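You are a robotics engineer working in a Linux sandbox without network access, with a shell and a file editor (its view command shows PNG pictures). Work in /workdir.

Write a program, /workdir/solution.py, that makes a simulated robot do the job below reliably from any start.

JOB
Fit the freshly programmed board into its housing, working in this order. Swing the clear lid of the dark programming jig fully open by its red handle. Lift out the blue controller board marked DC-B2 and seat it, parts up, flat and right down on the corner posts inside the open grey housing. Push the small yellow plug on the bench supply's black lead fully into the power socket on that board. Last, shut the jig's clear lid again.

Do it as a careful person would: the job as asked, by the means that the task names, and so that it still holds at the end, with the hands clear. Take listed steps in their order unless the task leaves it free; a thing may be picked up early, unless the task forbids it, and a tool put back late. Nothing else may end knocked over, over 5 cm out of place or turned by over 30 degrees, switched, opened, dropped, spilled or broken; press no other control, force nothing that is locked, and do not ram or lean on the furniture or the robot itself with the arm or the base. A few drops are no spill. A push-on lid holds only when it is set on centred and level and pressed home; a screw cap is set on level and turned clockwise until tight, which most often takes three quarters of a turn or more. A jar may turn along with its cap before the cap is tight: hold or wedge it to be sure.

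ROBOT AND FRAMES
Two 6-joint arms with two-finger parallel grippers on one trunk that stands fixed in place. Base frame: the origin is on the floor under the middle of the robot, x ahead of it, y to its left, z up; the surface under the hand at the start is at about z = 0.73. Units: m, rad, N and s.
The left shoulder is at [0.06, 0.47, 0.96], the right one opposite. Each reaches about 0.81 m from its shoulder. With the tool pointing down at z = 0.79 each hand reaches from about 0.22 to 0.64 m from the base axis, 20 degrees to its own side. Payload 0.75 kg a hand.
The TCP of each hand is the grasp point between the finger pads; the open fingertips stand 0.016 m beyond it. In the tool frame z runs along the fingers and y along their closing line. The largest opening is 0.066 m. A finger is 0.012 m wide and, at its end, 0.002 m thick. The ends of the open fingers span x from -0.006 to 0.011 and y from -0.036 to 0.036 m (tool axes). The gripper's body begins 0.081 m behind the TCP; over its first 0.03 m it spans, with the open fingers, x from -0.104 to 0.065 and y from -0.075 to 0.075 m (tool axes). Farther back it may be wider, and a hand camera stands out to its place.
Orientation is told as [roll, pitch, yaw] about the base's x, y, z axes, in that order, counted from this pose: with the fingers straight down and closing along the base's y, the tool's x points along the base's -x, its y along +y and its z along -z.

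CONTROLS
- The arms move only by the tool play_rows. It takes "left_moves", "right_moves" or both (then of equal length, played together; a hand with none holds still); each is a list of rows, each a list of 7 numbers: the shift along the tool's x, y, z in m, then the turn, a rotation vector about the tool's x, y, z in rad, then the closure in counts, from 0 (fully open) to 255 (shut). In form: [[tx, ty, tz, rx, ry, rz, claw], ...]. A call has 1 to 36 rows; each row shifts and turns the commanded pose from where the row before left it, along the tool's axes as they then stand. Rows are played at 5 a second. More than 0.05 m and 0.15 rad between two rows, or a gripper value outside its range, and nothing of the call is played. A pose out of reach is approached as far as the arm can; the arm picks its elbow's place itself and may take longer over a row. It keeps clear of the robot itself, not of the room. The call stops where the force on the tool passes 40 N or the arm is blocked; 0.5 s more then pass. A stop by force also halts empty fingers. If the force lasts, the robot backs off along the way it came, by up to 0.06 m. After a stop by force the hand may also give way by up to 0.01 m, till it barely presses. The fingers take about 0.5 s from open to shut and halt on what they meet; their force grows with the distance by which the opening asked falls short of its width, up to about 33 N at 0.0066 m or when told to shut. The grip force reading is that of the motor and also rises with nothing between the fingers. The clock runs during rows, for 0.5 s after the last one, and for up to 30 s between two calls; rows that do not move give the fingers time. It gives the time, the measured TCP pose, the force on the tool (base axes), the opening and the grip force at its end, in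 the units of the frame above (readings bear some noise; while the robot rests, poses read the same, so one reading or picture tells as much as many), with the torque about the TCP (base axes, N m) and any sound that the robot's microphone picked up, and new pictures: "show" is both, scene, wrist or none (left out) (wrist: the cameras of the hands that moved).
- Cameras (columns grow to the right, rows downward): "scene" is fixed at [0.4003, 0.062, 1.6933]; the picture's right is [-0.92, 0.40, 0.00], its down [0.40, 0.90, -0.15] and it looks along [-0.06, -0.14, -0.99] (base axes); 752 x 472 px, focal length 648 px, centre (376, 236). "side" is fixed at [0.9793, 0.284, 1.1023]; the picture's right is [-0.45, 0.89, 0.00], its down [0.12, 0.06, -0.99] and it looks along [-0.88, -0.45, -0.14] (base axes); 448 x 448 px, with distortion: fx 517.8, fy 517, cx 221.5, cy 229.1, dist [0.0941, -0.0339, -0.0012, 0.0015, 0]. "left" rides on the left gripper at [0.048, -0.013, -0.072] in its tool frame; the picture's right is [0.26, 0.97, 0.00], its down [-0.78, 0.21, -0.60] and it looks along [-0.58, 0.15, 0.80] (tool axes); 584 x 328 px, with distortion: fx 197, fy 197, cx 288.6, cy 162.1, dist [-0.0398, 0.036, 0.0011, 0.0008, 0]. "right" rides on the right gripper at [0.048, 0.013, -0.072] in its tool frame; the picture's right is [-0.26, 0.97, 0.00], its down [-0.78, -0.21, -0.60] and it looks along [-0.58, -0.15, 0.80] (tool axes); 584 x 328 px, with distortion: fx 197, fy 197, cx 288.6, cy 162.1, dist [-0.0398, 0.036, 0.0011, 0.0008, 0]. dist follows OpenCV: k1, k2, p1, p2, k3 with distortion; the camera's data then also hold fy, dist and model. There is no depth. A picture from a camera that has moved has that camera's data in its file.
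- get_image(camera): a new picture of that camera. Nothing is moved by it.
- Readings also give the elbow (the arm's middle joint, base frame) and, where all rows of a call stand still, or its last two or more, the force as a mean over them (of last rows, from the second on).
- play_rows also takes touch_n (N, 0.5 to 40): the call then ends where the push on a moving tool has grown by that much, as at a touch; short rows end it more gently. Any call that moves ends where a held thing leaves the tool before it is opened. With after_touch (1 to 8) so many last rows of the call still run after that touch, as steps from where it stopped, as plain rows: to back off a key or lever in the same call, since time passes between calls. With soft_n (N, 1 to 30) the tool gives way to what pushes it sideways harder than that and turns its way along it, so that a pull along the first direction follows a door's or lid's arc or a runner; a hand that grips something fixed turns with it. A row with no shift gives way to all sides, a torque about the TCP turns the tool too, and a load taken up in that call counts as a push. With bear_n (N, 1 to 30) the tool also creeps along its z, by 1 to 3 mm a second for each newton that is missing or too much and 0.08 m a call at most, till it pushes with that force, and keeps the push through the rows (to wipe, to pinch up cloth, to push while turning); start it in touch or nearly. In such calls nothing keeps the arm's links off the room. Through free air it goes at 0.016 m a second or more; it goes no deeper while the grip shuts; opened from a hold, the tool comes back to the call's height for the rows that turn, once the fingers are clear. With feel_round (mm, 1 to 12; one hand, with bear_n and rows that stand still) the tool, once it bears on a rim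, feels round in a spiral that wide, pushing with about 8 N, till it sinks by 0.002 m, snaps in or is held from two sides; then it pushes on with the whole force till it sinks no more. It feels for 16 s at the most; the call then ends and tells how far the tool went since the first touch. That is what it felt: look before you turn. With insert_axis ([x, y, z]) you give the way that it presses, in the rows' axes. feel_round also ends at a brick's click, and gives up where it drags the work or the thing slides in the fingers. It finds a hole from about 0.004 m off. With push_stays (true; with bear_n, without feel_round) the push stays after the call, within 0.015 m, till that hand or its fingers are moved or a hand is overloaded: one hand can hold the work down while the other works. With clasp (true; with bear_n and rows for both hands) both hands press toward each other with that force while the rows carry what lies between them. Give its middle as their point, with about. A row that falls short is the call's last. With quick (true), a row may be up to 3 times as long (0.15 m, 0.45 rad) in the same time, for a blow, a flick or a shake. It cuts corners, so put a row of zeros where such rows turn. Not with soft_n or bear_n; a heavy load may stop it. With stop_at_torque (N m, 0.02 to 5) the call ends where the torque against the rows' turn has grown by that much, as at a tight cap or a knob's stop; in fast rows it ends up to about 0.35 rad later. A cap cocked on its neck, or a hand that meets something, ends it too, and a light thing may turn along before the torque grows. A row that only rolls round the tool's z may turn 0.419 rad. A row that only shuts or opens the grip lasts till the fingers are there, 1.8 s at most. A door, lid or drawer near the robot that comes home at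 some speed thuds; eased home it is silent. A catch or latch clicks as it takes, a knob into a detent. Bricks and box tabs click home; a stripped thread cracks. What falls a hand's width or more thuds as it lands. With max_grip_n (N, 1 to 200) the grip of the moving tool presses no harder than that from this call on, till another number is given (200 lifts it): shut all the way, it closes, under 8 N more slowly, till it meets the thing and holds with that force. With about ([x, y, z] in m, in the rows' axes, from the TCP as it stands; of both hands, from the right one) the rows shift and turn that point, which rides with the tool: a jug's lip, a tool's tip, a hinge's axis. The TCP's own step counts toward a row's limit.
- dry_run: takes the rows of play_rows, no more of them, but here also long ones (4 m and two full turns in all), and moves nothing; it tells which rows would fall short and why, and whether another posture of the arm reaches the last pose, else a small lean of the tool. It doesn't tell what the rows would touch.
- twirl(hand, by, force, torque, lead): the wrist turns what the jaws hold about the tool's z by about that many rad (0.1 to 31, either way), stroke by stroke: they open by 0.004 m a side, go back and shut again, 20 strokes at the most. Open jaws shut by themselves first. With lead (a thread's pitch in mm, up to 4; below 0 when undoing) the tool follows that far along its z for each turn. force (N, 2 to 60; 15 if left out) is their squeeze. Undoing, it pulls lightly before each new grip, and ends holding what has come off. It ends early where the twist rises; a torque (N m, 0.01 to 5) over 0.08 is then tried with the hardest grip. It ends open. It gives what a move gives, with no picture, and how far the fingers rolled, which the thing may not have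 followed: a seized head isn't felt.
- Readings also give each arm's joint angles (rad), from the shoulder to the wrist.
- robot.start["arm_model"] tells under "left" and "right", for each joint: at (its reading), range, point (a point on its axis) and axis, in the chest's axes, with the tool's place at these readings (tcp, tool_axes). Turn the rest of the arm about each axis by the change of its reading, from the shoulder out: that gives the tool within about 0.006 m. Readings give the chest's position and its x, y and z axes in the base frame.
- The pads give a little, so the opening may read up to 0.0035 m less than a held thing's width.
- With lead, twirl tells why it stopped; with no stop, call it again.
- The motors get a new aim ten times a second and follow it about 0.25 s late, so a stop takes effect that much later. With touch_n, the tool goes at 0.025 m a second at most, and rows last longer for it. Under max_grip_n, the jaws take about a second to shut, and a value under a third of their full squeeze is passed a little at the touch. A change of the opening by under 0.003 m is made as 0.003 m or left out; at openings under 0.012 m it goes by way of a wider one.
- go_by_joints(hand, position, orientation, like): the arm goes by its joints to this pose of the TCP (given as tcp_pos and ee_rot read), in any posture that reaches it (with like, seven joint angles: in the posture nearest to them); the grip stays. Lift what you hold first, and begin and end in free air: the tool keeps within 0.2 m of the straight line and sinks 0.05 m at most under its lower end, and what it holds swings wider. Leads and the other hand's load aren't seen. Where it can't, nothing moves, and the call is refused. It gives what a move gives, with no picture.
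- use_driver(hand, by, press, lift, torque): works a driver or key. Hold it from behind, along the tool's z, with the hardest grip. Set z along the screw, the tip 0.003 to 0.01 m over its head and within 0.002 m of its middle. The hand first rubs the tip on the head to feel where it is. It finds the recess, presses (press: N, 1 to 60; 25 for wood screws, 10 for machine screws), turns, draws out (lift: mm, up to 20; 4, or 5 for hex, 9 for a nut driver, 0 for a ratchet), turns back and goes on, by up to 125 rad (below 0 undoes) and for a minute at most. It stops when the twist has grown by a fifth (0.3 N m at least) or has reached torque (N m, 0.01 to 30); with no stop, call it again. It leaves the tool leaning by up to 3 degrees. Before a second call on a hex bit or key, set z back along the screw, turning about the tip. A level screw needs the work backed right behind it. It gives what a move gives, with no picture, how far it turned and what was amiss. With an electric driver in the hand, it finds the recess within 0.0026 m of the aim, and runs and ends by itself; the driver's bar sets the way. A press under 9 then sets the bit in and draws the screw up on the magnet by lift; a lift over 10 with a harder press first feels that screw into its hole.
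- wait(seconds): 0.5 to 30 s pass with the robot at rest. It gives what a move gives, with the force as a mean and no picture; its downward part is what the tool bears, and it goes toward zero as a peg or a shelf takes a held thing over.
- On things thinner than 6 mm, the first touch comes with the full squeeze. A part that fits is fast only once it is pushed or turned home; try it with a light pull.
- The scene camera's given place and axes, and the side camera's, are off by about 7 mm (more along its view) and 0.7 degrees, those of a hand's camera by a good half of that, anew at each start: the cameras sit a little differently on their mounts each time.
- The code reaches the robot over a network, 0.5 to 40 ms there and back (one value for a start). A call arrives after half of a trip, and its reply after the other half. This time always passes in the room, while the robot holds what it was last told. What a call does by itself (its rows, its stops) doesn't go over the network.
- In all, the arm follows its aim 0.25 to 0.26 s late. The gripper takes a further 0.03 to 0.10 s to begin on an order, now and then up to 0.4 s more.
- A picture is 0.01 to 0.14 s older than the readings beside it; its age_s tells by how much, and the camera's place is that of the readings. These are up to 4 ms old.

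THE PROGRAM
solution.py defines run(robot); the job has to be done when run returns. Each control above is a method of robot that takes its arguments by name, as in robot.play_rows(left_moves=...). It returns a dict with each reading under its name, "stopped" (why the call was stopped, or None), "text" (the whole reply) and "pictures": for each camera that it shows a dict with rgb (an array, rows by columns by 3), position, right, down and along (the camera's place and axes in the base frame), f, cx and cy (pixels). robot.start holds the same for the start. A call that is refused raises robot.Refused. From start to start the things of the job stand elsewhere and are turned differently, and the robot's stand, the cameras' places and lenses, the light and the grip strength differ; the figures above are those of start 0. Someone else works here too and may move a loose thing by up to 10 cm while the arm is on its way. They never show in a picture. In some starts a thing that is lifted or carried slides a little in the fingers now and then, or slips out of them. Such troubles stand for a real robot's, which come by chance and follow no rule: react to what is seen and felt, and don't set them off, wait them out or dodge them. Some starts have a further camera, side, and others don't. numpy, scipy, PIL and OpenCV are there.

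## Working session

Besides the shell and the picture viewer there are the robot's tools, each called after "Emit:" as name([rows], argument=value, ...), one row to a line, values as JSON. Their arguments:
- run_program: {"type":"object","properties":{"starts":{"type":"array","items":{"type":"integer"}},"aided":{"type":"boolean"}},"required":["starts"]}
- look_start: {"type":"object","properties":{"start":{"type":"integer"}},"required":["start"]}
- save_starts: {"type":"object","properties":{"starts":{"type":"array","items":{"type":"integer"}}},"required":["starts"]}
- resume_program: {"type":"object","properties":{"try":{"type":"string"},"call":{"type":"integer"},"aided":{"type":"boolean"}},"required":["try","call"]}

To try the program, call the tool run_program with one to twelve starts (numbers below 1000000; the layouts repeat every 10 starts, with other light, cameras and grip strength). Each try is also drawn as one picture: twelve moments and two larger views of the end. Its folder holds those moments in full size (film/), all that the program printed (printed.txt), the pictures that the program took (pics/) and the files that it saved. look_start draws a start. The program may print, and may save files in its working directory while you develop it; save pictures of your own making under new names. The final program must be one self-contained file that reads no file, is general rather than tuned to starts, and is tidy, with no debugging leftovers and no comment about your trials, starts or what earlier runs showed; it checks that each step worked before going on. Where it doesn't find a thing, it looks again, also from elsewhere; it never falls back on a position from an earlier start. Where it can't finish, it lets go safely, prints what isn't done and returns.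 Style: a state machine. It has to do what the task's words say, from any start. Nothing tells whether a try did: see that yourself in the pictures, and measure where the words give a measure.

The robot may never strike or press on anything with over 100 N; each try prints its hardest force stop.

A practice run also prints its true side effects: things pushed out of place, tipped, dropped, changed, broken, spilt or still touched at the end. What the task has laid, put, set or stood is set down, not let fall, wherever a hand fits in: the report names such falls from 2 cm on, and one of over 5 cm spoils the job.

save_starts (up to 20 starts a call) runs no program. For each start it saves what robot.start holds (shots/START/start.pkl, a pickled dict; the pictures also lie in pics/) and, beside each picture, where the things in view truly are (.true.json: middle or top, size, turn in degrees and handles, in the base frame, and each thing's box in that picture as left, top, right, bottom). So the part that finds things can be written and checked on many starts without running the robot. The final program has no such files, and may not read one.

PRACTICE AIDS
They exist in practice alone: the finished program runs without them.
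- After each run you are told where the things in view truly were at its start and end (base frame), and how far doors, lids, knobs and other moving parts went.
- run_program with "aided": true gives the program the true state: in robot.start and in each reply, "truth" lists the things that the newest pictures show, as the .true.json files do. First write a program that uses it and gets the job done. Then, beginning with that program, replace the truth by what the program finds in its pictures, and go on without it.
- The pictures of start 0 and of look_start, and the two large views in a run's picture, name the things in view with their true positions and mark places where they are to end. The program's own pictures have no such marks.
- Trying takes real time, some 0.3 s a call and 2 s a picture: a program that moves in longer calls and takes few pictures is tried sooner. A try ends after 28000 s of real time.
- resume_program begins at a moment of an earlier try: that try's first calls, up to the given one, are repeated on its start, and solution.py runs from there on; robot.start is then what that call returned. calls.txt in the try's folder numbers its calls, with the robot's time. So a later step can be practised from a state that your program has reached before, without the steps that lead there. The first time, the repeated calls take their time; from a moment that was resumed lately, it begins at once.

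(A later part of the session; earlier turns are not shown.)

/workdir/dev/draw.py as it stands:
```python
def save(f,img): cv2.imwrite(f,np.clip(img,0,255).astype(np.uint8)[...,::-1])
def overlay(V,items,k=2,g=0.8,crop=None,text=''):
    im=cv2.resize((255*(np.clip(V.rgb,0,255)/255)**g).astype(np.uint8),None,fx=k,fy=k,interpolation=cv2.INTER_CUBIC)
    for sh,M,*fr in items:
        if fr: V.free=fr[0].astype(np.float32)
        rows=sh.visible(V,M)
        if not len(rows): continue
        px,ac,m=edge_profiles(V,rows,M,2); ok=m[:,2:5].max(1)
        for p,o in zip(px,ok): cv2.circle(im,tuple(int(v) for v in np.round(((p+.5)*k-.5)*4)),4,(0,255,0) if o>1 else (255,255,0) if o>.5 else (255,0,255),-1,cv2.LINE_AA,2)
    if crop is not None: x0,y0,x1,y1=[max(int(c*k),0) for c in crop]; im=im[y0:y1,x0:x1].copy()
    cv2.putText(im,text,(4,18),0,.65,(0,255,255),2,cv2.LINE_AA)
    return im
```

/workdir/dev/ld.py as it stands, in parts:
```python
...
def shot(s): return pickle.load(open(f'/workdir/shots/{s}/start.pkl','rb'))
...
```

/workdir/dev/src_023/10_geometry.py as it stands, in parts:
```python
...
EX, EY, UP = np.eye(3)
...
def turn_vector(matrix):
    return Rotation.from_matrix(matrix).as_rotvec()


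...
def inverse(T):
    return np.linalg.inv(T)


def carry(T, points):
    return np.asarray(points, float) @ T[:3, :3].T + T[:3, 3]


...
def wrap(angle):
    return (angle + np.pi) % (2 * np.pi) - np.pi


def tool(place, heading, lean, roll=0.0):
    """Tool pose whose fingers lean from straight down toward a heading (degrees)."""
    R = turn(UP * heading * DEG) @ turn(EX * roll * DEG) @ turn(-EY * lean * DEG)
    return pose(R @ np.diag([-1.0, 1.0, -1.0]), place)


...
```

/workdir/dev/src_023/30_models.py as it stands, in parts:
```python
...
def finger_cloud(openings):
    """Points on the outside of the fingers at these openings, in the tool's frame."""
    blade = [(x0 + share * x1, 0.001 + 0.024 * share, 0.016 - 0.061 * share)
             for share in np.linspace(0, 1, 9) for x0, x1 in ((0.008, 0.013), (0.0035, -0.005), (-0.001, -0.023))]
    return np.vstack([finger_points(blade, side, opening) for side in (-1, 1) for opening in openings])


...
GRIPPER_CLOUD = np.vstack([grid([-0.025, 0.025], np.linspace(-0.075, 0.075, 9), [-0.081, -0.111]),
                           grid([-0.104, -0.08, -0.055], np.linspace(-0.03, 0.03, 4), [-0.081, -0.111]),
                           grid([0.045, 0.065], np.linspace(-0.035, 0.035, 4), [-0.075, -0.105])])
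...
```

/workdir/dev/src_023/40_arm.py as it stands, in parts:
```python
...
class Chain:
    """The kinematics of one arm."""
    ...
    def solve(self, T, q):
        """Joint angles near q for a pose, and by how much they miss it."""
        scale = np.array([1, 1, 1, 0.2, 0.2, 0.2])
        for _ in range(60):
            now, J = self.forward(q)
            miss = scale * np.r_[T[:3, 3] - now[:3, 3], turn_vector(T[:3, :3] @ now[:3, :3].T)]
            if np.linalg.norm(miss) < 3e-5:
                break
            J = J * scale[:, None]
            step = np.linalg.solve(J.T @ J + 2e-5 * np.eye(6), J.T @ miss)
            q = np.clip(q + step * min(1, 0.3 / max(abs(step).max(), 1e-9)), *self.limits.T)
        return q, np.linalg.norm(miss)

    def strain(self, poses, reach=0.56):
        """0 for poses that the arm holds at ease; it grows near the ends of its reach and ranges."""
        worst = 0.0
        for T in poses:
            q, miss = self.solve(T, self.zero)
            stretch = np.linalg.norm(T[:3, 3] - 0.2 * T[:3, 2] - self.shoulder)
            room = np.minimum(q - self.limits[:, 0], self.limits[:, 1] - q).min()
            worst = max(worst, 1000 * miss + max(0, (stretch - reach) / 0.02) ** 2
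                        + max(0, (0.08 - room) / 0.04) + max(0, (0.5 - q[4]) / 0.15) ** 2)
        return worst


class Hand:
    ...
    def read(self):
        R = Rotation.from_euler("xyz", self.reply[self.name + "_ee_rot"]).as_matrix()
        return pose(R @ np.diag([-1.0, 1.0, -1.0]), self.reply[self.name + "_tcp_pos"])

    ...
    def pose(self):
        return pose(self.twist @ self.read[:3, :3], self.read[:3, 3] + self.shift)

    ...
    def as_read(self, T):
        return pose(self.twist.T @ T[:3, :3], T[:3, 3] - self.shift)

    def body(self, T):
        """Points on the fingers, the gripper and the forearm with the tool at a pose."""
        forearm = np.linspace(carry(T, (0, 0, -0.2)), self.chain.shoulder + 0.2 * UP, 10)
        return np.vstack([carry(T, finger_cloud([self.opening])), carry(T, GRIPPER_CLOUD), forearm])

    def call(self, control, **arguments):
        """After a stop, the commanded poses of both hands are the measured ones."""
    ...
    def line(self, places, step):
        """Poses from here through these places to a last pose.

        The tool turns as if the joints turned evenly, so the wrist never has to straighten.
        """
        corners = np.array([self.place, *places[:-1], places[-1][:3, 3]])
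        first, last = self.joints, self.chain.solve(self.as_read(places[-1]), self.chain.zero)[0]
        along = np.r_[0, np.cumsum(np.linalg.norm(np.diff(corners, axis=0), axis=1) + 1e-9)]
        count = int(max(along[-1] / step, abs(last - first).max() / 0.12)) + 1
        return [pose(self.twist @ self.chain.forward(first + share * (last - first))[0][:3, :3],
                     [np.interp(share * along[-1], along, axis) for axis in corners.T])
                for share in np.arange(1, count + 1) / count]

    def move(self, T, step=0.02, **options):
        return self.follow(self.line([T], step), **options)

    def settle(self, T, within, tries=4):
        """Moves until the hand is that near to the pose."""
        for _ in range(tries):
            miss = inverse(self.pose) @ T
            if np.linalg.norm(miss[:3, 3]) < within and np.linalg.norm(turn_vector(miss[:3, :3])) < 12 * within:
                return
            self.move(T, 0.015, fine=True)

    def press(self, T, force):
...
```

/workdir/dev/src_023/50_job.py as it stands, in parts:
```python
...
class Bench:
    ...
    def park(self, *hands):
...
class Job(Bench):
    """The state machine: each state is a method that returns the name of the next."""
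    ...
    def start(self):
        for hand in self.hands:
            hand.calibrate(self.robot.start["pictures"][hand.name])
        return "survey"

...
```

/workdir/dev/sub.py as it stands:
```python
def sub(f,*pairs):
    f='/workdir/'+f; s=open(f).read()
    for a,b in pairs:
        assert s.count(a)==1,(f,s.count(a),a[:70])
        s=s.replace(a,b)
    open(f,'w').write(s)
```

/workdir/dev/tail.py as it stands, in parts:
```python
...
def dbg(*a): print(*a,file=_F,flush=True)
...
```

```bash
cd /workdir; cat src/30_models.py; cat dev/exp.py dev/tail.py dev/build.sh dev/s.sh dev/d.sh dev/ld.py dev/sub.py
```

```text
# ---------------------------------------------------------------- what the things look like

LIGHTER = np.array([1.0, 1.0, 1.0]) / 3
BLUER = np.array([-0.75, -0.25, 1.0])
GREENER = np.array([-0.4, 1.0, -0.6])
REDDER = np.array([1.0, -0.8, -0.2])
YELLOWER = np.array([0.2, 0.8, -1.0])

# The board's frame lies on its top face: x toward the socket's end, y toward the lettering.
SOCKET = np.array([0.030, -0.002, 0.0105])
# The jig's frame lies on the table under the board: x along the hinge, y toward the handle.
JIG_TOP, NEST = 0.0705, 0.089
HINGE = np.array([0.0, -0.0806, 0.112])
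HANDLE = np.array([0.0, 0.056, 0.1425])
LID_OPEN = 95
# The middle line of the handle's arch, from the middle of its bar.
ARCH = np.array([(x, 0, np.interp(abs(x), [0, 0.012, 0.022, 0.030, 0.035, 0.0395],
                                  [0, -0.0005, -0.002, -0.0053, -0.0115, -0.0275]))
                 for x in (-0.039, -0.037, -0.035, -0.03, -0.022, -0.012, 0, 0.012, 0.022, 0.03, 0.035, 0.037, 0.039)])
# The housing's frame lies on the table under its middle, x along its length.
RIM, SEAT = 0.032, 0.013
# The plug's frame lies on its axis where it is pinched, z toward the lead; its body as (z, radius).
PLUG_PROFILE = [(-0.021, 0.0048), (-0.019, 0.0065), (0.005, 0.0065), (0.015, 0.0039)]
FOOT = np.array([0, 0, -0.021])

# Boxes that the hands keep clear of, as ranges along x, y and z of the thing's frame.
JIG_SOLIDS = [((-0.1, 0.1), (-0.1, 0.1), (0, JIG_TOP)), ((-0.095, 0.095), (-0.095, -0.07), (0, 0.118)),
              ((-0.078, -0.065), (0.054, 0.066), (0, 0.108)), ((0.065, 0.078), (0.054, 0.066), (0, 0.108))]
LID_SOLIDS = [((-0.08, 0.08), (-0.08, 0.07), (0.09, 0.116)), ((-0.045, 0.045), (0.05, 0.062), (0.11, 0.148))]
WALLS = [((-0.065, -0.0618), (-0.05, 0.05), (0, RIM)), ((0.0618, 0.065), (-0.05, 0.05), (0, RIM)),
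         ((-0.065, 0.065), (-0.05, -0.0468), (0, RIM)), ((-0.065, 0.065), (0.0468, 0.05), (0, RIM))]
BOARD_CORNERS = grid([-0.05, 0.05], [-0.035, 0.035], [-0.002, 0])


def lid_pose(jig, angle):
    """Where the frame of the shut lid, which is that of the jig, has got to at an angle in degrees."""
    return jig @ swing(HINGE, EX * angle * DEG)


def finger_points(points, side, opening):
    return np.asarray(points, float) * [1, side, 1] + EY * side * opening / 2


def finger_shape(opening):
    """The outline of the fingertips in the tool's frame."""
    shape = Shape(0.0012)
    near, far = np.array([0.008, 0.0007, 0.016]), np.array([-0.001, 0, 0.015])
    for side in (-1, 1):
        for a, b, inward in ((near, near + 0.03 * np.array([0.22, 0.40, -1]), (-1, -1, -1)),
                             (far, far + 0.03 * np.array([-0.37, 0.10, -1]), (1, 1, 0)),
                             (near, far, (0, 1, -1))):
            shape.edge(*finger_points([a, b], side, opening), finger_points(inward, side, 0), -5 * LIGHTER)
    return shape


def finger_hulls(opening):
    """Convex pieces that together hold the fingers, in the tool's frame."""
    blade = [(0.008, 0, 0.016), (0.008, 0.001, 0.016), (-0.001, 0, 0.015),
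             (0.021, 0.025, -0.045), (0.021, 0.005, -0.045), (-0.024, 0.005, -0.045), (-0.024, 0.025, -0.045)]
    root = [(0.020, 0.005, -0.040), (0.020, 0.030, -0.038), (0.020, 0.041, -0.046), (0.015, 0.045, -0.07),
            (0.015, 0.005, -0.07), (-0.024, 0.005, -0.045), (-0.024, 0.045, -0.07), (-0.024, 0.005, -0.07)]
    return [finger_points(piece, side, opening) for side in (-1, 1) for piece in (blade, root)]


def finger_cloud(openings):
    """Points on the outside of the fingers at these openings, in the tool's frame."""
    blade = [(x0 + share * x1, 0.001 + 0.024 * share, 0.016 - 0.061 * share)
             for share in np.linspace(0, 1, 9) for x0, x1 in ((0.008, 0.013), (0.0035, -0.005), (-0.001, -0.023))]
    return np.vstack([finger_points(blade, side, opening) for side in (-1, 1) for opening in openings])


def finger_depth(points, opening):
    """How deep points in the tool's frame lie in the way of the fingers, as they come and then shut."""
    x, y, back = points[:, 0], abs(points[:, 1]), 0.016 - points[:, 2]
    inner = np.where(back < 0.022, 0.008, opening / 2)
    return np.min([back, 0.008 + 0.22 * back - x, x + 0.001 + 0.37 * back,
                   y - inner, opening / 2 + 0.001 + 0.4 * back - y], 0)


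# Points on the gripper's body and camera, in the tool's frame.
GRIPPER_CLOUD = np.vstack([grid([-0.025, 0.025], np.linspace(-0.075, 0.075, 9), [-0.081, -0.111]),
                           grid([-0.104, -0.08, -0.055], np.linspace(-0.03, 0.03, 4), [-0.081, -0.111]),
                           grid([0.045, 0.065], np.linspace(-0.035, 0.035, 4), [-0.075, -0.105])])


def block(shape, xs, ys, zs, tone):
    """A box of one tone: its foot where a wall faces the camera, its top edge elsewhere."""
    shape.rectangle(xs, ys, zs[0], tone, walls=1)
    shape.rectangle(xs, ys, zs[1], tone, walls=-1)
    shape.box(xs, ys, zs)


def board_shape(socket=True):
    shape = Shape(0.002)
    for z, walls in ((-0.0016, 1), (0, -1)):
        shape.rectangle((-0.05, 0.05), (-0.035, 0.035), z, 3 * BLUER, 0.002, walls, "lrf", outline=not z)
    shape.edge((-0.034, -0.0255, 0), (0.034, -0.0255, 0), UP - EY, 3 * GREENER, EY)
    shape.rectangle((-0.035, 0.035), (-0.0335, -0.0255), 0.0098, 4 * GREENER, outline=True, sides="lrb")
    shape.edge((-0.034, -0.0255, 0.0098), (0.034, -0.0255, 0.0098), -EY, 4 * LIGHTER, UP, outline=True)
    shape.box((-0.035, 0.035), (-0.0335, -0.0255), (0, 0.0098))
    if socket:
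        shape.spacing = 0.0012
        x, y, z = SOCKET
        block(shape, (x - 0.0065, x + 0.0065), (y - 0.0065, y + 0.0065), (0, z), -2 * BLUER - 2 * LIGHTER)
        for angle in np.arange(8) * np.pi / 4:
            out, side = turn(UP * angle)[:, :2].T
            shape.edge(SOCKET + 0.0045 * out - 0.001 * side, SOCKET + 0.0045 * out + 0.001 * side,
                       -out, 2 * LIGHTER, UP)
    return shape


def guides(shape, z, tone):
    """The tops of the four angles that hold the board's corners."""
    for x in (-1, 1):
        for y in (-1, 1):
            shape.edge((0.054 * x, 0.026 * y, z), (0.054 * x, 0.040 * y, z), EX, tone, UP, 0.004)
            shape.edge((0.041 * x, 0.0393 * y, z), (0.055 * x, 0.0393 * y, z), EY, tone, UP, 0.004)


class HandleShape(Shape):
    """The red arch as a string of beads, whose outline depends on the view."""

    RADIUS = 0.0048

    def __init__(self):
        super().__init__()
        self.beads = np.vstack([np.linspace(a, b, int(np.linalg.norm(b - a) / 0.0015) + 1, endpoint=False)
                                for a, b in zip(ARCH, ARCH[1:])])

    def visible(self, view, M):
        eye, angles = inverse(M)[:3, 3], np.arange(24)[:, None, None] * np.pi / 12
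        sight = unit(self.beads - eye)
        side = unit(np.cross(sight, EY))
        out = np.cos(angles) * side + np.sin(angles) * np.cross(sight, side)
        points, along = (self.beads + self.RADIUS * out).reshape(-1, 3), np.cross(sight, out).reshape(-1, 3)
        gaps = np.linalg.norm(np.cross(unit(points - eye)[:, None], self.beads - eye), axis=2)
        rim = (gaps.min(1) > 0.99 * self.RADIUS) & (points[:, 2] > ARCH[0, 2] + 0.003)
        self.rows = [[*point, *tangent, *-normal, 0, 0, 0, *(2 * REDDER), 0]
                     for point, tangent, normal in zip(points[rim], along[rim], out.reshape(-1, 3)[rim])]
        return super().visible(view, M)


def jig_shape(shut):
    shape = Shape(0.005)
    xs, ys = (-0.099, 0.099), (-0.099, 0.0795)
    shape.rectangle((-0.095, 0.095), (-0.094, 0.075), 0.005, 3 * BLUER, 0.006, 1, "lrb")
    shape.rectangle(xs, ys, JIG_TOP, 2.5 * BLUER, 0.006, -1, "lrb", outline=True)
    shape.rectangle(xs, ys, JIG_TOP, 2 * BLUER - LIGHTER, 0.006, 0, "f", outline=True)
    shape.box(xs, ys, (0.02, JIG_TOP))
    shape.spacing = 0.003
    for x in (-0.0715, 0.0715):
        shape.rectangle((x - 0.006, x + 0.006), (0.054, 0.066), 0.1075, 4 * LIGHTER)
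    guides(shape, 0.093, 4 * LIGHTER)
    if shut:
        shape.add(board_shape(socket=False), NEST, 2.2)
        shape.edge(HANDLE - 0.03 * EX, HANDLE + 0.03 * EX, (0, 0, 0), 1.5 * REDDER, width=0.01)
        for side in (-1, 1):
            shape.outline += 2 * [(HANDLE + [-0.04, 0.005 * side, 0], HANDLE + [0.04, 0.005 * side, 0],
                                   -side * EY, 2 * REDDER)]
    return shape


def housing_shape(empty):
    shape = Shape(0.003)
    xs, ys = (-0.065, 0.065), (-0.05, 0.05)
    shape.rectangle(xs, ys, 0.0025, 3 * BLUER, 0.003, 1, outline=True)
    shape.rectangle(xs, ys, RIM, 3 * BLUER, 0.003, -1, outline=True)
    shape.rectangle((-0.0618, 0.0618), (-0.0468, 0.0468), RIM, -4 * LIGHTER, 0.003, outline=True)
    guides(shape, 0.0168, 6 * LIGHTER)
    if empty:
        shape.rectangle((-0.0383, 0.0383), (-0.022, 0.022), 0.0106, 6 * LIGHTER, 0.002)
    for wall in WALLS:
        shape.box(*wall)
    return shape


def seated_shape():
    """The board as far as the housing's walls let it be seen."""
    shape = board_shape()
    for xs, ys, _ in WALLS:
        shape.box(xs, ys, (-SEAT, RIM - SEAT + 0.002))
    return shape


class PlugShape(Shape):
    """The plug's round yellow body, whose outline depends on the view."""

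    def __init__(self):
        super().__init__(0.0012)
        angles = np.arange(16) * np.pi / 8
        self.skin = np.array([(r * np.cos(a), r * np.sin(a), z) for z, r in PLUG_PROFILE for a in angles])

    def visible(self, view, M):
        seen = carry(M, self.skin)
        flat = (seen[:, :2] / np.maximum(seen[:, 2:], 1e-3)).astype(np.float32)
        corners = self.skin[cv2.convexHull(flat, returnPoints=False).ravel()]
        self.rows = []
        for a, b in zip(corners, np.roll(corners, 1, 0)):
            self.edge(a, b, unit(self.skin.mean(0) - (a + b) / 2), 3 * YELLOWER)
        return super().visible(view, M)

_wp = Job.watch_plug
def _wp2(s, *a):
    r = _wp(s, *a); T = _S['truth']
    try:
        b = T['controller board']; B = level(np.array(b['centre']) - UP * .004, (b['yaw'] + 180) * DEG); P = inverse(s.seat()) @ s.hand.pose @ s.held
        e = P[:3, :3].T @ (carry(P, [0, 0, -.003]) - carry(inverse(B), T['supply lead plug']['centre']))
        dbg('   plugerr', e * 1e3, 'foot', (carry(P, FOOT) - SOCKET) * 1e3, f"tilt {tilt_of(P)/DEG:.0f}/{T['supply lead plug']['tilt']} held", (inverse(s.pinched) @ s.held)[:3, 3] * 1e3)
    except Exception as ex: dbg('   plugerr', ex)
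    return r
Job.watch_plug = _wp2
_sh = Job.sits_home
def _sh2(offs):
    o = np.mean(offs, 0); dbg('   sits', o.mean(0) * 1e3, f'zmax {o[:,2].max()*1e3:.1f} xymax {abs(o[:,:2]).max()*1e3:.1f}', len(offs)); return _sh(offs)
Job.sits_home = staticmethod(_sh2)

def _exp_lid(s):
    s.park(*s.hands); return "shut_lid"
Job.exp = _exp_lid
_co = Job.check_open
def _co2(s):
    r = _co(s)
    return "shut_lid" if r == "take_board" and json.load(open('/workdir/dev/cfg.json')).get('lidonly') else r
Job.check_open = _co2

# ================= dev harness
import pickle, os, time, traceback, json
np.set_printoptions(precision=1,suppress=True,linewidth=200)
exec(open('/workdir/dev/draw.py').read())
def tilt_of(T): return np.arccos(np.clip(T[2, 2], -1, 1))
_F=open('dbg.txt','w'); _S=dict(n=0,truth={},pics=0,t0=time.time())
def dbg(*a): print(*a,file=_F,flush=True)
class _Rob:
    def __init__(s,r): s.r=r; s.start=r.start; s.Refused=r.Refused; s.log=[]; s.up(r.start)
    def up(s,r):
        for t in r.get('truth') or []:
            if 'centre' in t: _S['truth'][t['name']]=t
    def __getattr__(s,k):
        def f(**kw):
            r=getattr(s.r,k)(**kw); _S['n']+=1; s.up(r); s.log.append((_S['n'],k,kw,r))
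            ex=[(x,r[x]) for x in r if not x.startswith(('left','right','chest','stopped','text','clock','truth','pictures','stops so','taken'))]
            if r.get('stopped') or ex: dbg('  !',_S['n'],k,r.get('stopped'),ex)
            if k=='get_image' and r.get('truth'): dbg('   T',_tr(r['truth']))
            return r
        return f
def _tr(T):
    o=[]
    for t in T:
        n={'programming jig lid':'lid','controller board':'brd','controller housing':'hou','supply lead plug':'plg','programming jig':'jig'}.get(t['name'])
        if n=='lid': o.append(f"lid {t['now']}")
        elif n and 'centre' in t: o.append(f"{n} {','.join(str(int(round(1e3*c))) for c in t['centre'])} y{t['yaw']:.0f} t{t['tilt']}")
    return ' | '.join(sorted(o))
def _jig(T): return f"{T[:3,3]*1e3} y{yaw_of(T)/DEG:.1f} t{tilt_of(T)/DEG:.1f}"
_follow=Hand.follow
def _f(s,poses,force=None,**k):
    free=force is None; r=_follow(s,poses,force,**k); d=poses[-1][:3,3]-s.place; a=np.linalg.norm(turn_vector(poses[-1][:3,:3]@s.pose[:3,:3].T))
    dbg(_S['n'],s.name[0],'at',s.place*1e3,'miss',d*1e3,f'{a/DEG:.1f}','' if free else f'F{np.array(force,float)} read {np.array(s.reply[s.name+"_wrist_force"])}',f'w{s.opening*1e3:.1f}','' if free else f's{np.linalg.norm(s.read[:3,3]-.2*s.read[:3,2]-s.chain.shoulder):.3f}'); return r
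Hand.follow=_f
_grip=Hand.grip
def _g(s,*a,**k): r=_grip(s,*a,**k); dbg(_S['n'],s.name[0],'grip',a,f'w{s.opening*1e3:.1f}',s.reply[s.name+'_grip_force']); return r
Hand.grip=_g
_agree=Hand.agree
def _a(s,*a,**k): r=_agree(s,*a,**k); dbg('   agree',s.name[0],_jig(r),'twist',turn_vector(s.twist)/DEG,'shift',s.shift*1e3); return r
Hand.agree=_a
_VI=View.__init__; _views=[]
def _vi(s,p): _VI(s,p); s.n=_S['n']; s.fits={}; _views.append(s)
View.__init__=_vi
_track=track
def track(views,shape,*a,**k):
    T,m=_track(views,shape,*a,**k)
    for v in views:
        if m>=v.fits.get(id(shape),(0,0,-1))[2] or len(views)>1: v.fits[id(shape)]=(shape,inverse(v.pose)@T,m,v.free.copy()>0)
    return T,m
def _flush():
    os.makedirs('ov',exist_ok=True)
    for v in _views:
        try: save(f'ov/{v.n:03d}.jpg',overlay(v,[(f[0],f[1],f[3]) for f in v.fits.values()],1.5,text=f'{v.n} '+' '.join(f'{f[2]:.2f}' for f in v.fits.values())))
        except Exception as e: dbg('ov',e)
    dbg('scores',*[f'{v.n}:'+'/'.join(f'{f[2]:.2f}' for f in v.fits.values()) for v in _views if v.fits]); _views.clear()
def run(robot):
    rob=_Rob(robot); cfg=json.load(open('/workdir/dev/cfg.json')); state=cfg.get('state') or 'start'
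    if cfg.get('resume'):
        job,state,_S['n']=pickle.load(open(cfg['resume'],'rb')); old=job; rob.start=dict(old['start'],**robot.start); job=Job(rob)
        for h,d in zip(job.hands,old['hands']): h.__dict__.update(d)
        job.__dict__.update({k:(job.hands[v[1]] if isinstance(v,tuple) and v[:1]==('hand',) else v) for k,v in old['job'].items()}); state=cfg.get('state') or state
    else: job=Job(rob)
    _e=job.easiest
    def _ez(c,t):
        t0=time.time(); r=_e(c,t); dbg('   choice',r and [getattr(x,'name',x) for x in r],r and f'{t(*r):.2f}',f'{time.time()-t0:.1f}s'); return r
    job.easiest=_ez
    def wrap_(name):
        f=getattr(job,name)
        def g():
            keep={k:(('hand',job.hands.index(v)) if isinstance(v,Hand) else v) for k,v in job.__dict__.items() if k not in('robot','hands','shapes','plug_views') and not callable(v) and not isinstance(v,View)}
            pickle.dump((dict(start={k:v for k,v in rob.start.items() if k!='pictures'},job=keep,hands=[{k:v for k,v in h.__dict__.items() if k not in('robot','chain','other')} for h in job.hands]),name,_S['n']),open(f'st_{_S["n"]}_{name}.pkl','wb'))
            dbg('==',name,_S['n'],f'lid {job.lid:.0f}'); _S.setdefault('seq',[]).append(f"{name}@{_S['n']}")
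            if name==cfg.get('stop'): raise KeyboardInterrupt
            return f()
        setattr(job,name,g)
    for name in cfg['states']:
        if hasattr(job,name): wrap_(name)
    try: job.run(state)
    except KeyboardInterrupt: pass
    except Exception: dbg(traceback.format_exc()); print(traceback.format_exc()[-500:])
    try:
        rob.get_image(camera='scene'); T=_S['truth']; b,p,h=(T[k] for k in('controller board','supply lead plug','controller housing'))
        B=level(np.array(b['centre']),(b['yaw']+180)*DEG); H=level(np.array(h['centre']),h['yaw']*DEG)
        dbg('END board',carry(inverse(H),b['centre'])*1e3,'t',b['tilt'],'plug',(carry(inverse(B),p['centre'])-[.03,-.002,0])*1e3,'t',p['tilt'],'done',job.done,f"{time.time()-_S['t0']:.0f}s")
    except Exception as e: dbg('END ?',e)
    dbg('SEQ',*_S.get('seq',[])); _flush()
    if cfg.get('log'): pickle.dump(dict(start=robot.start,log=rob.log),open('log.pkl','wb'))
#!/bin/bash
# build.sh final | build.sh '{"stop":..., "resume":...}'
cd /workdir
if [ "$1" = final ]; then cat src/*.py > solution.py; else
cat src/*.py dev/exp.py dev/tail.py > solution.py
python3 - "$1" <<'P'
import json,sys
c=dict(log=True,states="start survey open_lid check_open find_board take_board seat_board refind_housing put_board_back check_board find_plug take_plug aim_plug refind_socket push_plug check_plug shut_lid check_shut finish give_up exp exp2".split()); c.update(json.loads(sys.argv[1] or '{}')); json.dump(c,open('dev/cfg.json','w'))
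P
fi
python3 -m py_compile solution.py
#!/bin/bash
# s.sh prefix : summary of all runs with that number
for d in /workdir/runs/$1_*; do echo "## $(basename $d)"; grep '^SEQ' $d/dbg.txt | sed 's/SEQ start@0 survey@0 //; s/_lid/L/g; s/_board/B/g; s/_plug/P/g; s/check/ck/g'; grep '^END\|Error' $d/dbg.txt | sed 's/  */ /g'; grep '^  !' $d/dbg.txt | sed "s/  ! //; s/play_rows //; s/None \[('heard', //; s/)\]//; s/stopped in row [0-9]* //; s/; the commanded.*//; s/the force on the tool passed its limit at //; s/(the readings.*//" | tr '\n' ';' | cut -c1-400; echo; done
#!/bin/bash
# d.sh run [from-regex] [to-regex] [cols] : short dbg
sed -n "/${2:-.}/,/${3:-^scores}/p" /workdir/runs/$1/dbg.txt | sed 's/np.float64//g; s/\[ */[/g; s/  */ /g; s/-0\. /0 /g; s/\([0-9]\)\. /\1 /g; s/\([0-9]\)\.\]/\1]/g' | awk '/^ T /{n=split(substr($0,4),a," \\| "); o=""; for(i=1;i<=n;i++){k=substr(a[i],1,3); if(L[k]!=a[i]){o=o" | "a[i]; L[k]=a[i]}}; if(o!="")print " T"o; next} /grip \(0.066,\)/{next} {print}' | cut -c1-${4:-130}
import glob,pickle,json,sys
for _f in sorted(glob.glob('/workdir/src/*.py')): exec(compile(open(_f).read(),_f,'exec'))
np.set_printoptions(precision=4,suppress=True,linewidth=200)
def tilt_of(T): return np.arccos(np.clip(T[2, 2], -1, 1))
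def rpose(r,h): return pose(Rotation.from_euler('xyz',r[h+'_ee_rot']).as_matrix()@np.diag([-1.,1,-1]),r[h+'_tcp_pos'])
def save(f,img): cv2.imwrite(f,np.clip(img,0,255).astype(np.uint8)[...,::-1])
def tile(I,cols):
    h=max(i.shape[0] for i in I); w=max(i.shape[1] for i in I); I=[np.pad(i,((0,h-i.shape[0]),(0,w-i.shape[1]),(0,0))) for i in I]
    while len(I)%cols: I.append(0*I[0])
    return np.vstack([np.hstack(I[i:i+cols]) for i in range(0,len(I),cols)])
exec(open('/workdir/dev/draw.py').read())
def rect(V,M,z,xs,ys,res,g=0.7,step=0.01):
    X,Y=np.meshgrid(np.arange(xs[0],xs[1],res),np.arange(ys[1],ys[0],-res))
    im=(255*(np.clip(sample(V.rgb,V.project(carry(M,np.stack([X,Y,0*X+z],-1)))),0,255)/255)**g).astype(np.uint8)
    for x in np.arange(-30,31)*step:
        for y in np.arange(-30,31)*step: cv2.drawMarker(im,(int(round((x-xs[0])/res)),int(round((ys[1]-y)/res))),(255,0,0) if abs(x*y)>1e-9 else (255,255,0),cv2.MARKER_CROSS,5)
    return im
def truth(s):
    T={}
    for f in glob.glob(f'/workdir/shots/{s}/pics/*.true.json'):
        for t in json.load(open(f))['things']:
            if 'centre' in t: T[t['name']]=t
    return T
def shot(s): return pickle.load(open(f'/workdir/shots/{s}/start.pkl','rb'))
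def wrist(r,h,C):
    V=View(r['pictures'][h]); V.pose=rpose(r,h)@C
    for hull in finger_hulls(r[h+'_width']): V.cover(carry(rpose(r,h),hull))
    return V
def calib(r,h):
    V=View(r['pictures'][h]); C=inverse(rpose(r,h))@V.pose; V.pose=np.eye(4)
    return inverse(track([V],finger_shape(r[h+'_width']),inverse(C),[.005]*3+[.004]*3,(20,14,10,6,4,3,2))[0])
def runlog(run):
    """call number -> last readings merged with that call's pictures"""
    d=pickle.load(open(f'/workdir/runs/{run}/log.pkl','rb')); last=d["start"]; out={0:last}
    for n,k,kw,r in d['log']:
        last=dict(last,**r); out[n]=last
    return out
def bundle(sh,views,fixed=lambda r:False,sig=3.0,reaches=(7,5,4,3,3),minn=8):
    R0=np.array(sh.rows); key=lambda r:(tuple(np.round(r[:3]-(r[:3]@r[3:6])*r[3:6],5)),tuple(np.round(r[3:15],2)))
    keys=list(dict.fromkeys(key(r) for r in R0)); g=np.array([keys.index(key(r)) for r in R0]); nE=len(keys)
    s=np.array([0.02 if fixed(R0[list(g).index(i)]) else sig for i in range(nE)]).repeat(3)
    X=np.zeros((nE,3)); Ms=[M for V,M in views]
    tagged=Shape(); tagged.boxes=sh.boxes; tagged.rows=np.c_[R0,g]
    for reach in reaches:
        A=[];b=[];W=[];G=[];Q=[]
        for vi,(V,_) in enumerate(views):
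            M=Ms[vi]; rows=tagged.visible(V,M).copy()
            if not len(rows): continue
            gi=rows[:,16].astype(int); rows[:,:3]+=X[gi]*1e-3
            px,ac,m=edge_profiles(V,rows,M,reach); mid=m[:,1:-1]; k=mid.argmax(1); n=np.arange(len(k))
            l,c,r=m[n,k],m[n,k+1],m[n,k+2]; f=k-reach+np.clip(.5*(r-l)/np.maximum(2*c-l-r,1e-6),-.5,.5)
            Jr=np.zeros((len(k),3*nE+6*len(views)))
            for j,e in enumerate(np.eye(3)): Jr[n,3*gi+j]=np.sum((V.project(carry(M,rows[:,:3]+1e-4*e))-px)*ac,1)*10
            for j,e in enumerate(1e-5*np.eye(6)): Jr[:,3*nE+6*vi+j]=np.sum((V.project(carry(M@pose(turn(e[3:]),e[:3]),rows[:,:3]))-px)*ac,1)*100
            A.append(Jr);b.append(f);W.append(np.clip(1.5*c-.5,0,1)*(c>=l)*(c>=r));G.append(gi);Q.append(c)
        A=np.vstack(A);b=np.concatenate(b);W=np.concatenate(W);G=np.concatenate(G);Q=np.concatenate(Q); w=W/(1+(b/reach*2)**2)
        P=np.r_[1/s**2,np.tile([1/20**2]*3+[1/50**2]*3,len(views))]*3; x0=np.r_[X.ravel(),np.zeros(6*len(views))]
        for _ in range(5):
            x=np.linalg.solve(A.T*w@A+np.diag(P),A.T@(w*b)-P*x0); e=b-A@x; w=W/(1+(e/(.25*reach))**2)**2
        X+=x[:3*nE].reshape(-1,3)
        for vi in range(len(views)): d=x[3*nE+6*vi:][:6]*1e-3; Ms[vi]=Ms[vi]@pose(turn(d[3:]),d[:3])
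    for i,k in enumerate(keys):
        m=G==i
        if m.sum()>=minn: print((np.array(k[0])*1e3).round(1),'xyz'[np.argmax(np.abs(k[1][:3]))],'->',(np.array(k[0])*1e3+X[i]).round(1),int((W[m]>.3).sum()),'/',m.sum(),'r',np.median(Q[m]).round(1),'mad',np.median(abs(e[m])).round(2))
    return Ms
def sub(f,*pairs):
    f='/workdir/'+f; s=open(f).read()
    for a,b in pairs:
        assert s.count(a)==1,(f,s.count(a),a[:70])
        s=s.replace(a,b)
    open(f,'w').write(s)
```

```bash
cd /workdir; cat > /tmp/a.py <<'E'
exec(open('dev/ld.py').read())
s=shot(0)
for h in('left','right'):
    c=Chain(s,h); print(c.zero,c.limits.T,c.points,c.axes,c.tip,sep='\n')
E
python3 /tmp/a.py; cat dev/ev3.py; cat dev/replay2.py | head -60; grep -n "out of reach" -r runs/02*/dbg.txt | head -5
```

```text
[1.0556 0.3142 1.0598 0.     1.7806 1.0547]
[[-3.0543 -1.8151  0.0349 -3.0543 -1.8326 -3.0543]
 [ 3.0543  1.2217  3.1067  3.0543  2.1991  3.0543]]
[[0.0598 0.47   0.9119]
 [0.0598 0.47   0.9599]
 [0.1334 0.34   1.2268]
 [0.2301 0.1694 1.2659]
 [0.2784 0.0841 1.2855]
 [0.2778 0.0853 1.1808]]
[[ 0.      0.     -1.    ]
 [ 0.8701  0.4929  0.    ]
 [ 0.8701  0.4929  0.    ]
 [-0.4834  0.8533 -0.1956]
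 [ 0.8701  0.4929  0.    ]
 [ 0.0063 -0.0112  0.9999]]
[[-1.     -0.     -0.0055  0.2773]
 [-0.0001  0.9999  0.0112  0.0864]
 [ 0.0055  0.0112 -0.9999  1.0858]
 [ 0.      0.      0.      1.    ]]
[1.0411 0.1421 1.3024 0.0016 1.7076 1.0397]
[[-3.0543 -1.8151  0.0349 -3.0543 -1.8326 -3.0543]
 [ 3.0543  1.2217  3.1067  3.0543  2.1991  3.0543]]
[[ 0.06   -0.47    0.9118]
 [ 0.06   -0.47    0.9599]
 [ 0.1112 -0.3825  1.2485]
 [ 0.2114 -0.2113  1.2737]
 [ 0.2615 -0.1256  1.2863]
 [ 0.2608 -0.1264  1.1815]]
[[ 0.      0.      1.    ]
 [-0.8631  0.5051  0.    ]
 [-0.8631  0.5051  0.    ]
 [ 0.501   0.8562  0.126 ]
 [-0.8632  0.5049  0.0016]
 [-0.0066 -0.0082 -0.9999]]
[[-1.     -0.001  -0.0058  0.2603]
 [-0.001   1.     -0.0082 -0.1272]
 [ 0.0059 -0.0082 -0.9999  1.0865]
 [ 0.      0.      0.      1.    ]]
exec(open('/workdir/dev/ld.py').read())
np.set_printoptions(precision=1,suppress=True)
def mk(d):
    v=View.__new__(View); v.__dict__.update(d); v.rgb=v.rgb.astype(np.float32); return v
R={f.split('/')[-2][4:]:[r for r in pickle.load(open(f,'rb')) if r['visit']==1] for f in sorted(glob.glob('/workdir/runs/02[13]_*/plugs.pkl'))}
def err(r,P):
    T=r['truth']; b=T['controller board']; B=level(np.array(b['centre'])-UP*.004,(b['yaw']+180)*DEG); P=inverse(r['seat'])@P
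    return 1e3*P[:3,:3].T@(carry(P,[0,0,-.003])-carry(inverse(B),T['supply lead plug']['centre']))
def ev(tag,n,spread,bias=(0,0,0),shape=PlugShape(),show=True):
    E=[];M=[]
    for k,rs in R.items():
        e=[];mm=[]
        for r in rs:
            pr=offset(r['prior'],bias)
            P,m=track([mk(v) for v in r['views'][:n]],shape,pr,spread,(12,8,6,4,3,2),pr); e.append(err(r,P)); mm.append(m)
        E.append(np.mean(e[1:],0)); M.append(np.mean(mm))
    E=np.array(E); print(tag,'x',E[:,0],'rms %.1f'%np.sqrt((E[:,0]**2).mean()),'y %.1f'%E[:,1].mean(),'z %.1f'%np.sqrt((E[:,2]**2).mean()),'m %.2f'%np.mean(M))
if __name__=='__main__':
    print(list(R))
    s=[.003,.001,.004,.03,.12,.001]; b=(-.0017,0,.0024)
    ev('two     ',2,s); ev('one     ',1,s); ev('two bias',2,s,b); ev('one bias',1,s,b)
    ev('one tight',1,[.001,.001,.001,.03,.06,.001],b); ev('one tight2',1,[.002,.001,.0005,.03,.06,.001],b); ev('one tight3',1,[.002,.001,.0003,.03,.03,.001],b)
"""replay2.py run srcdir : records the inputs of the in-hand plug track with the truth"""
import sys,glob,pickle,copy
RUN,srcdir=sys.argv[1:3]
for _f in sorted(glob.glob(srcdir+'/*.py')): exec(compile(open(_f).read(),_f,'exec'))
d=pickle.load(open(f'/workdir/runs/{RUN}/log.pkl','rb'))
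class Fake:
    Refused=KeyError
    def __init__(s): s.start=d['start']; s.i=0; s.truth={}
    def __getattr__(s,k):
        def f(**kw):
            n,kk,kw0,r=d['log'][s.i]; s.i+=1
            assert kk==k,(n,k,kk)
            for t in r.get('truth') or []:
                if 'centre' in t: s.truth[t['name']]=t
            return r
        return f
rob=Fake(); job=Job(rob); rec=[]
_track=track
def track(views,shape,T,spread,reaches=(10,6,4,3,2),prior=None):
    r=_track(views,shape,T,spread,reaches,prior)
    if prior is not None:
        rec.append(dict(n=rob.i,views=[dict(copy.deepcopy(v.__dict__),rgb=v.rgb.astype(np.uint8)) for v in views],T=T,prior=prior,res=r,hand=job.hand.pose,seat=job.seat(),truth=copy.deepcopy(rob.truth),visit=job.visits['aim_plug']))
    return r
try: job.run()
except (AssertionError,IndexError) as e: print('diverged',e)
pickle.dump(rec,open(f'/workdir/runs/{RUN}/plugs.pkl','wb')); print(RUN,len(rec),rob.i,len(d['log']))
```

```bash
cd /workdir; dev/d.sh 023_start50 '== aim_plug' '== check_plug'
```

```text
== aim_plug 106 lid 95
 choice [-10] 0.00 0.0s
107 r at [393.4 -97 818.8] miss [-1.8 0.4 -0.9] 0.5 w12.5 
 choice [(-89.71609788550751), 35, 0.22] 0.00 0.2s
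108 l at [397 44.7 882.6] miss [3.9 1.4 3.6] 1.2 w66.0 
 T | brd 374,-120,747 y-135 t0 | hou 374,-120,746 y-135 t0 | jig 491,34,788 y-136 t0 | lid 95.0 | plg 397,-100,807 y-27 t1
 agree r [368.4 -116.4 743 ] y45.2 t0.0 twist [-0.5 -1.5 -1.3] shift [-6.6 1.2 0.1]
 agree l [368.4 -116.4 743 ] y45.2 t0.0 twist [2.6 -2.8 -2.7] shift [-14.5 -1.2 -6.7]
 plugerr [-1.2 -1.5 1.3] foot [-1.1 -0.3 36.8] tilt 2/1 held [-0.2 -0.1 2 ]
111 r at [391.5 -97.3 795.3] miss [0.1 0.8 -0.4] 0.3 w12.5 
 T | plg 398,-100,785 y-26 t2
 agree r [368.4 -116.4 743 ] y45.2 t0.0 twist [-0.4 -1.5 -1.3] shift [-6.2 1.5 0.3]
 agree l [368.4 -116.4 743 ] y45.2 t0.0 twist [2.5 -2.9 -2.8] shift [-14.4 -1.1 -7.3]
 plugerr [-0.5 -1.2 0.6] foot [-0.5 -1 14.1] tilt 1/2 held [0.2 -0.4 1.5]
114 r at [390.1 -96.6 785.7] miss [1 0.4 1.7] 0.2 w12.5 
115 r at [391.6 -94.8 789.1] miss [-0.5 -1.4 -1.7] 0.2 w12.5 
116 r at [391.5 -95.6 788.6] miss [-0.4 -0.6 -1.2] 0.2 w12.5 
117 r at [391 -95.5 787.6] miss [0.1 -0.7 -0.2] 0.3 w12.5 
 T | plg 397,-98,777 y-26 t1
 agree r [368.4 -116.4 743 ] y45.2 t0.0 twist [-0.5 -1.3 -1.3] shift [-6 1.8 0 ]
 agree l [368.4 -116.4 743 ] y45.2 t0.0 twist [2.4 -3 -3.3] shift [-12.7 -0.3 -6.5]
 plugerr [-0.7 -1.1 1.4] foot [0.7 0.8 6.9] tilt 2/1 held [-0.4 -0.2 2.6]
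120 r at [391.8 -96.8 784.6] miss [0.1 0.3 0.8] 0.4 w12.5 
 T | brd 374,-119,747 y-135 t0 | plg 397,-99,774 y-27 t2
 agree r [368.4 -116.4 743 ] y45.2 t0.0 twist [-0.6 -1.1 -1.2] shift [-6 1.9 -0.1]
 agree l [368.4 -116.4 743 ] y45.2 t0.0 twist [2.1 -3 -2.4] shift [-15.6 -0.2 -8 ]
 plugerr [-0.5 -0.8 0.7] foot [-1.2 0.6 3.3] tilt 3/2 held [-0.1 -0.5 1.6]
123 r at [391.1 -96.3 786 ] miss [0.3 0.1 0.3] 0.2 w12.5 
124 r at [391.5 -95.2 783 ] miss [-0.1 -1 -4.7] 0.3 F[0 0 -0.5] read [-2.6 -2.3 10 ] w12.5 s0.486
== push_plug 124 lid 95
 ! 125 play_rows None [('heard', 'snap')]
125 r at [391.5 -95.3 781.7] miss [0 0.1 0.3] 0.3 F[0.3 0.3 -4 ] read [3.9 4.8 13.2] w12.5 s0.485
128 r grip (0.026,) w25.4 0.0
129 r at [383.6 -96.8 848.6] miss [0.1 1.9 3.1] 0.2 w25.4 
== check_plug 129 lid 95
```

```bash
cd /workdir; cat > /tmp/e.py <<'E'
exec(open('dev/sub.py').read())
sub('src/40_arm.py',
('''            q = np.clip(q + step * min(1, 0.3 / max(abs(step).max(), 1e-9)), *self.limits.T)
        return q, np.linalg.norm(miss)
''','''            q = q + step * min(1, 0.3 / max(abs(step).max(), 1e-9))
            q[:3] = np.clip(q[:3], *self.limits[:3].T)
        return q, np.linalg.norm(miss)

    def posture(self, T):
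        """The same for the one posture in which the wrist is bent the way that it is at the start."""
        q, miss = self.solve(T, self.zero)
        if wrap(q[4]) < 0:
            q = np.r_[q[:3], q[3] + np.pi, -q[4], q[5] + np.pi]
        return wrap(q), miss
'''),
('''            q, miss = self.solve(T, self.zero)
            stretch''','''            q, miss = self.posture(T)
            stretch'''),
('''max(0, (0.08 - room) / 0.04) +''','''max(0, (0.1 - room) / 0.04) ** 2 +'''),
('self.chain.solve(self.as_read(places[-1]), self.chain.zero)[0]','self.chain.posture(self.as_read(places[-1]))[0]'),
('''        """Moves until the hand is that near to the pose."""
        for _ in range(tries):
            miss = inverse(self.pose) @ T
            if np.linalg.norm(miss[:3, 3]) < within and np.linalg.norm(turn_vector(miss[:3, :3])) < 12 * within:
                return
            self.move(T, 0.015, fine=True)
''','''        """Moves until the hand is that near to the pose. Returns False if it stays well off."""
        for _ in range(tries):
            if not self.near(T, within):
                self.move(T, 0.015, fine=True)
        return self.near(T, within + 0.004)
'''),
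('''    def body(self, T):
        """Points on the fingers, the gripper and the forearm with the tool at a pose."""
        forearm = np.linspace(carry(T, (0, 0, -0.2)), self.chain.shoulder + 0.2 * UP, 10)
        return np.vstack([carry(T, finger_cloud([self.opening])), carry(T, GRIPPER_CLOUD), forearm])
''','''    def near(self, T, within):
        miss = inverse(self.pose) @ T
        return np.linalg.norm(miss[:3, 3]) < within and np.linalg.norm(turn_vector(miss[:3, :3])) < 12 * within
'''))
E
python3 /tmp/e.py
cat >> dev/exp.py <<'E'

def _exp_reach(s):
    h = s.hands[1]; s.park(*s.hands); T = tool([0.45, -0.36, 1.07], 0, 30); h.move(T); h.settle(T, .002); R = h.command[:3, :3]
    def go(d, n):
        rows = [[*map(float, R.T @ d), 0, 0, 0, 0]] * n
        h.call(s.robot.play_rows, right_moves=rows); dbg(n, d, h.read[:3, 3] * 1e3, h.reply['stopped'], [l for l in h.reply['text'].split('\n') if 'reach' in l])
    dbg('cmd', h.command[:3, 3] * 1e3, h.read[:3, 3] * 1e3)
    go(np.array([.04, 0, 0]), 12); go(np.array([0., 0, 0]), 2); go(np.array([-.04, 0, 0]), 1); go(np.array([-.04, 0, 0]), 2);  go(np.array([-.04, 0, 0]), 2)
Job.exp2 = _exp_reach
E
dev/build.sh '{"state":"exp2"}'
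```

```text
(no output)
```

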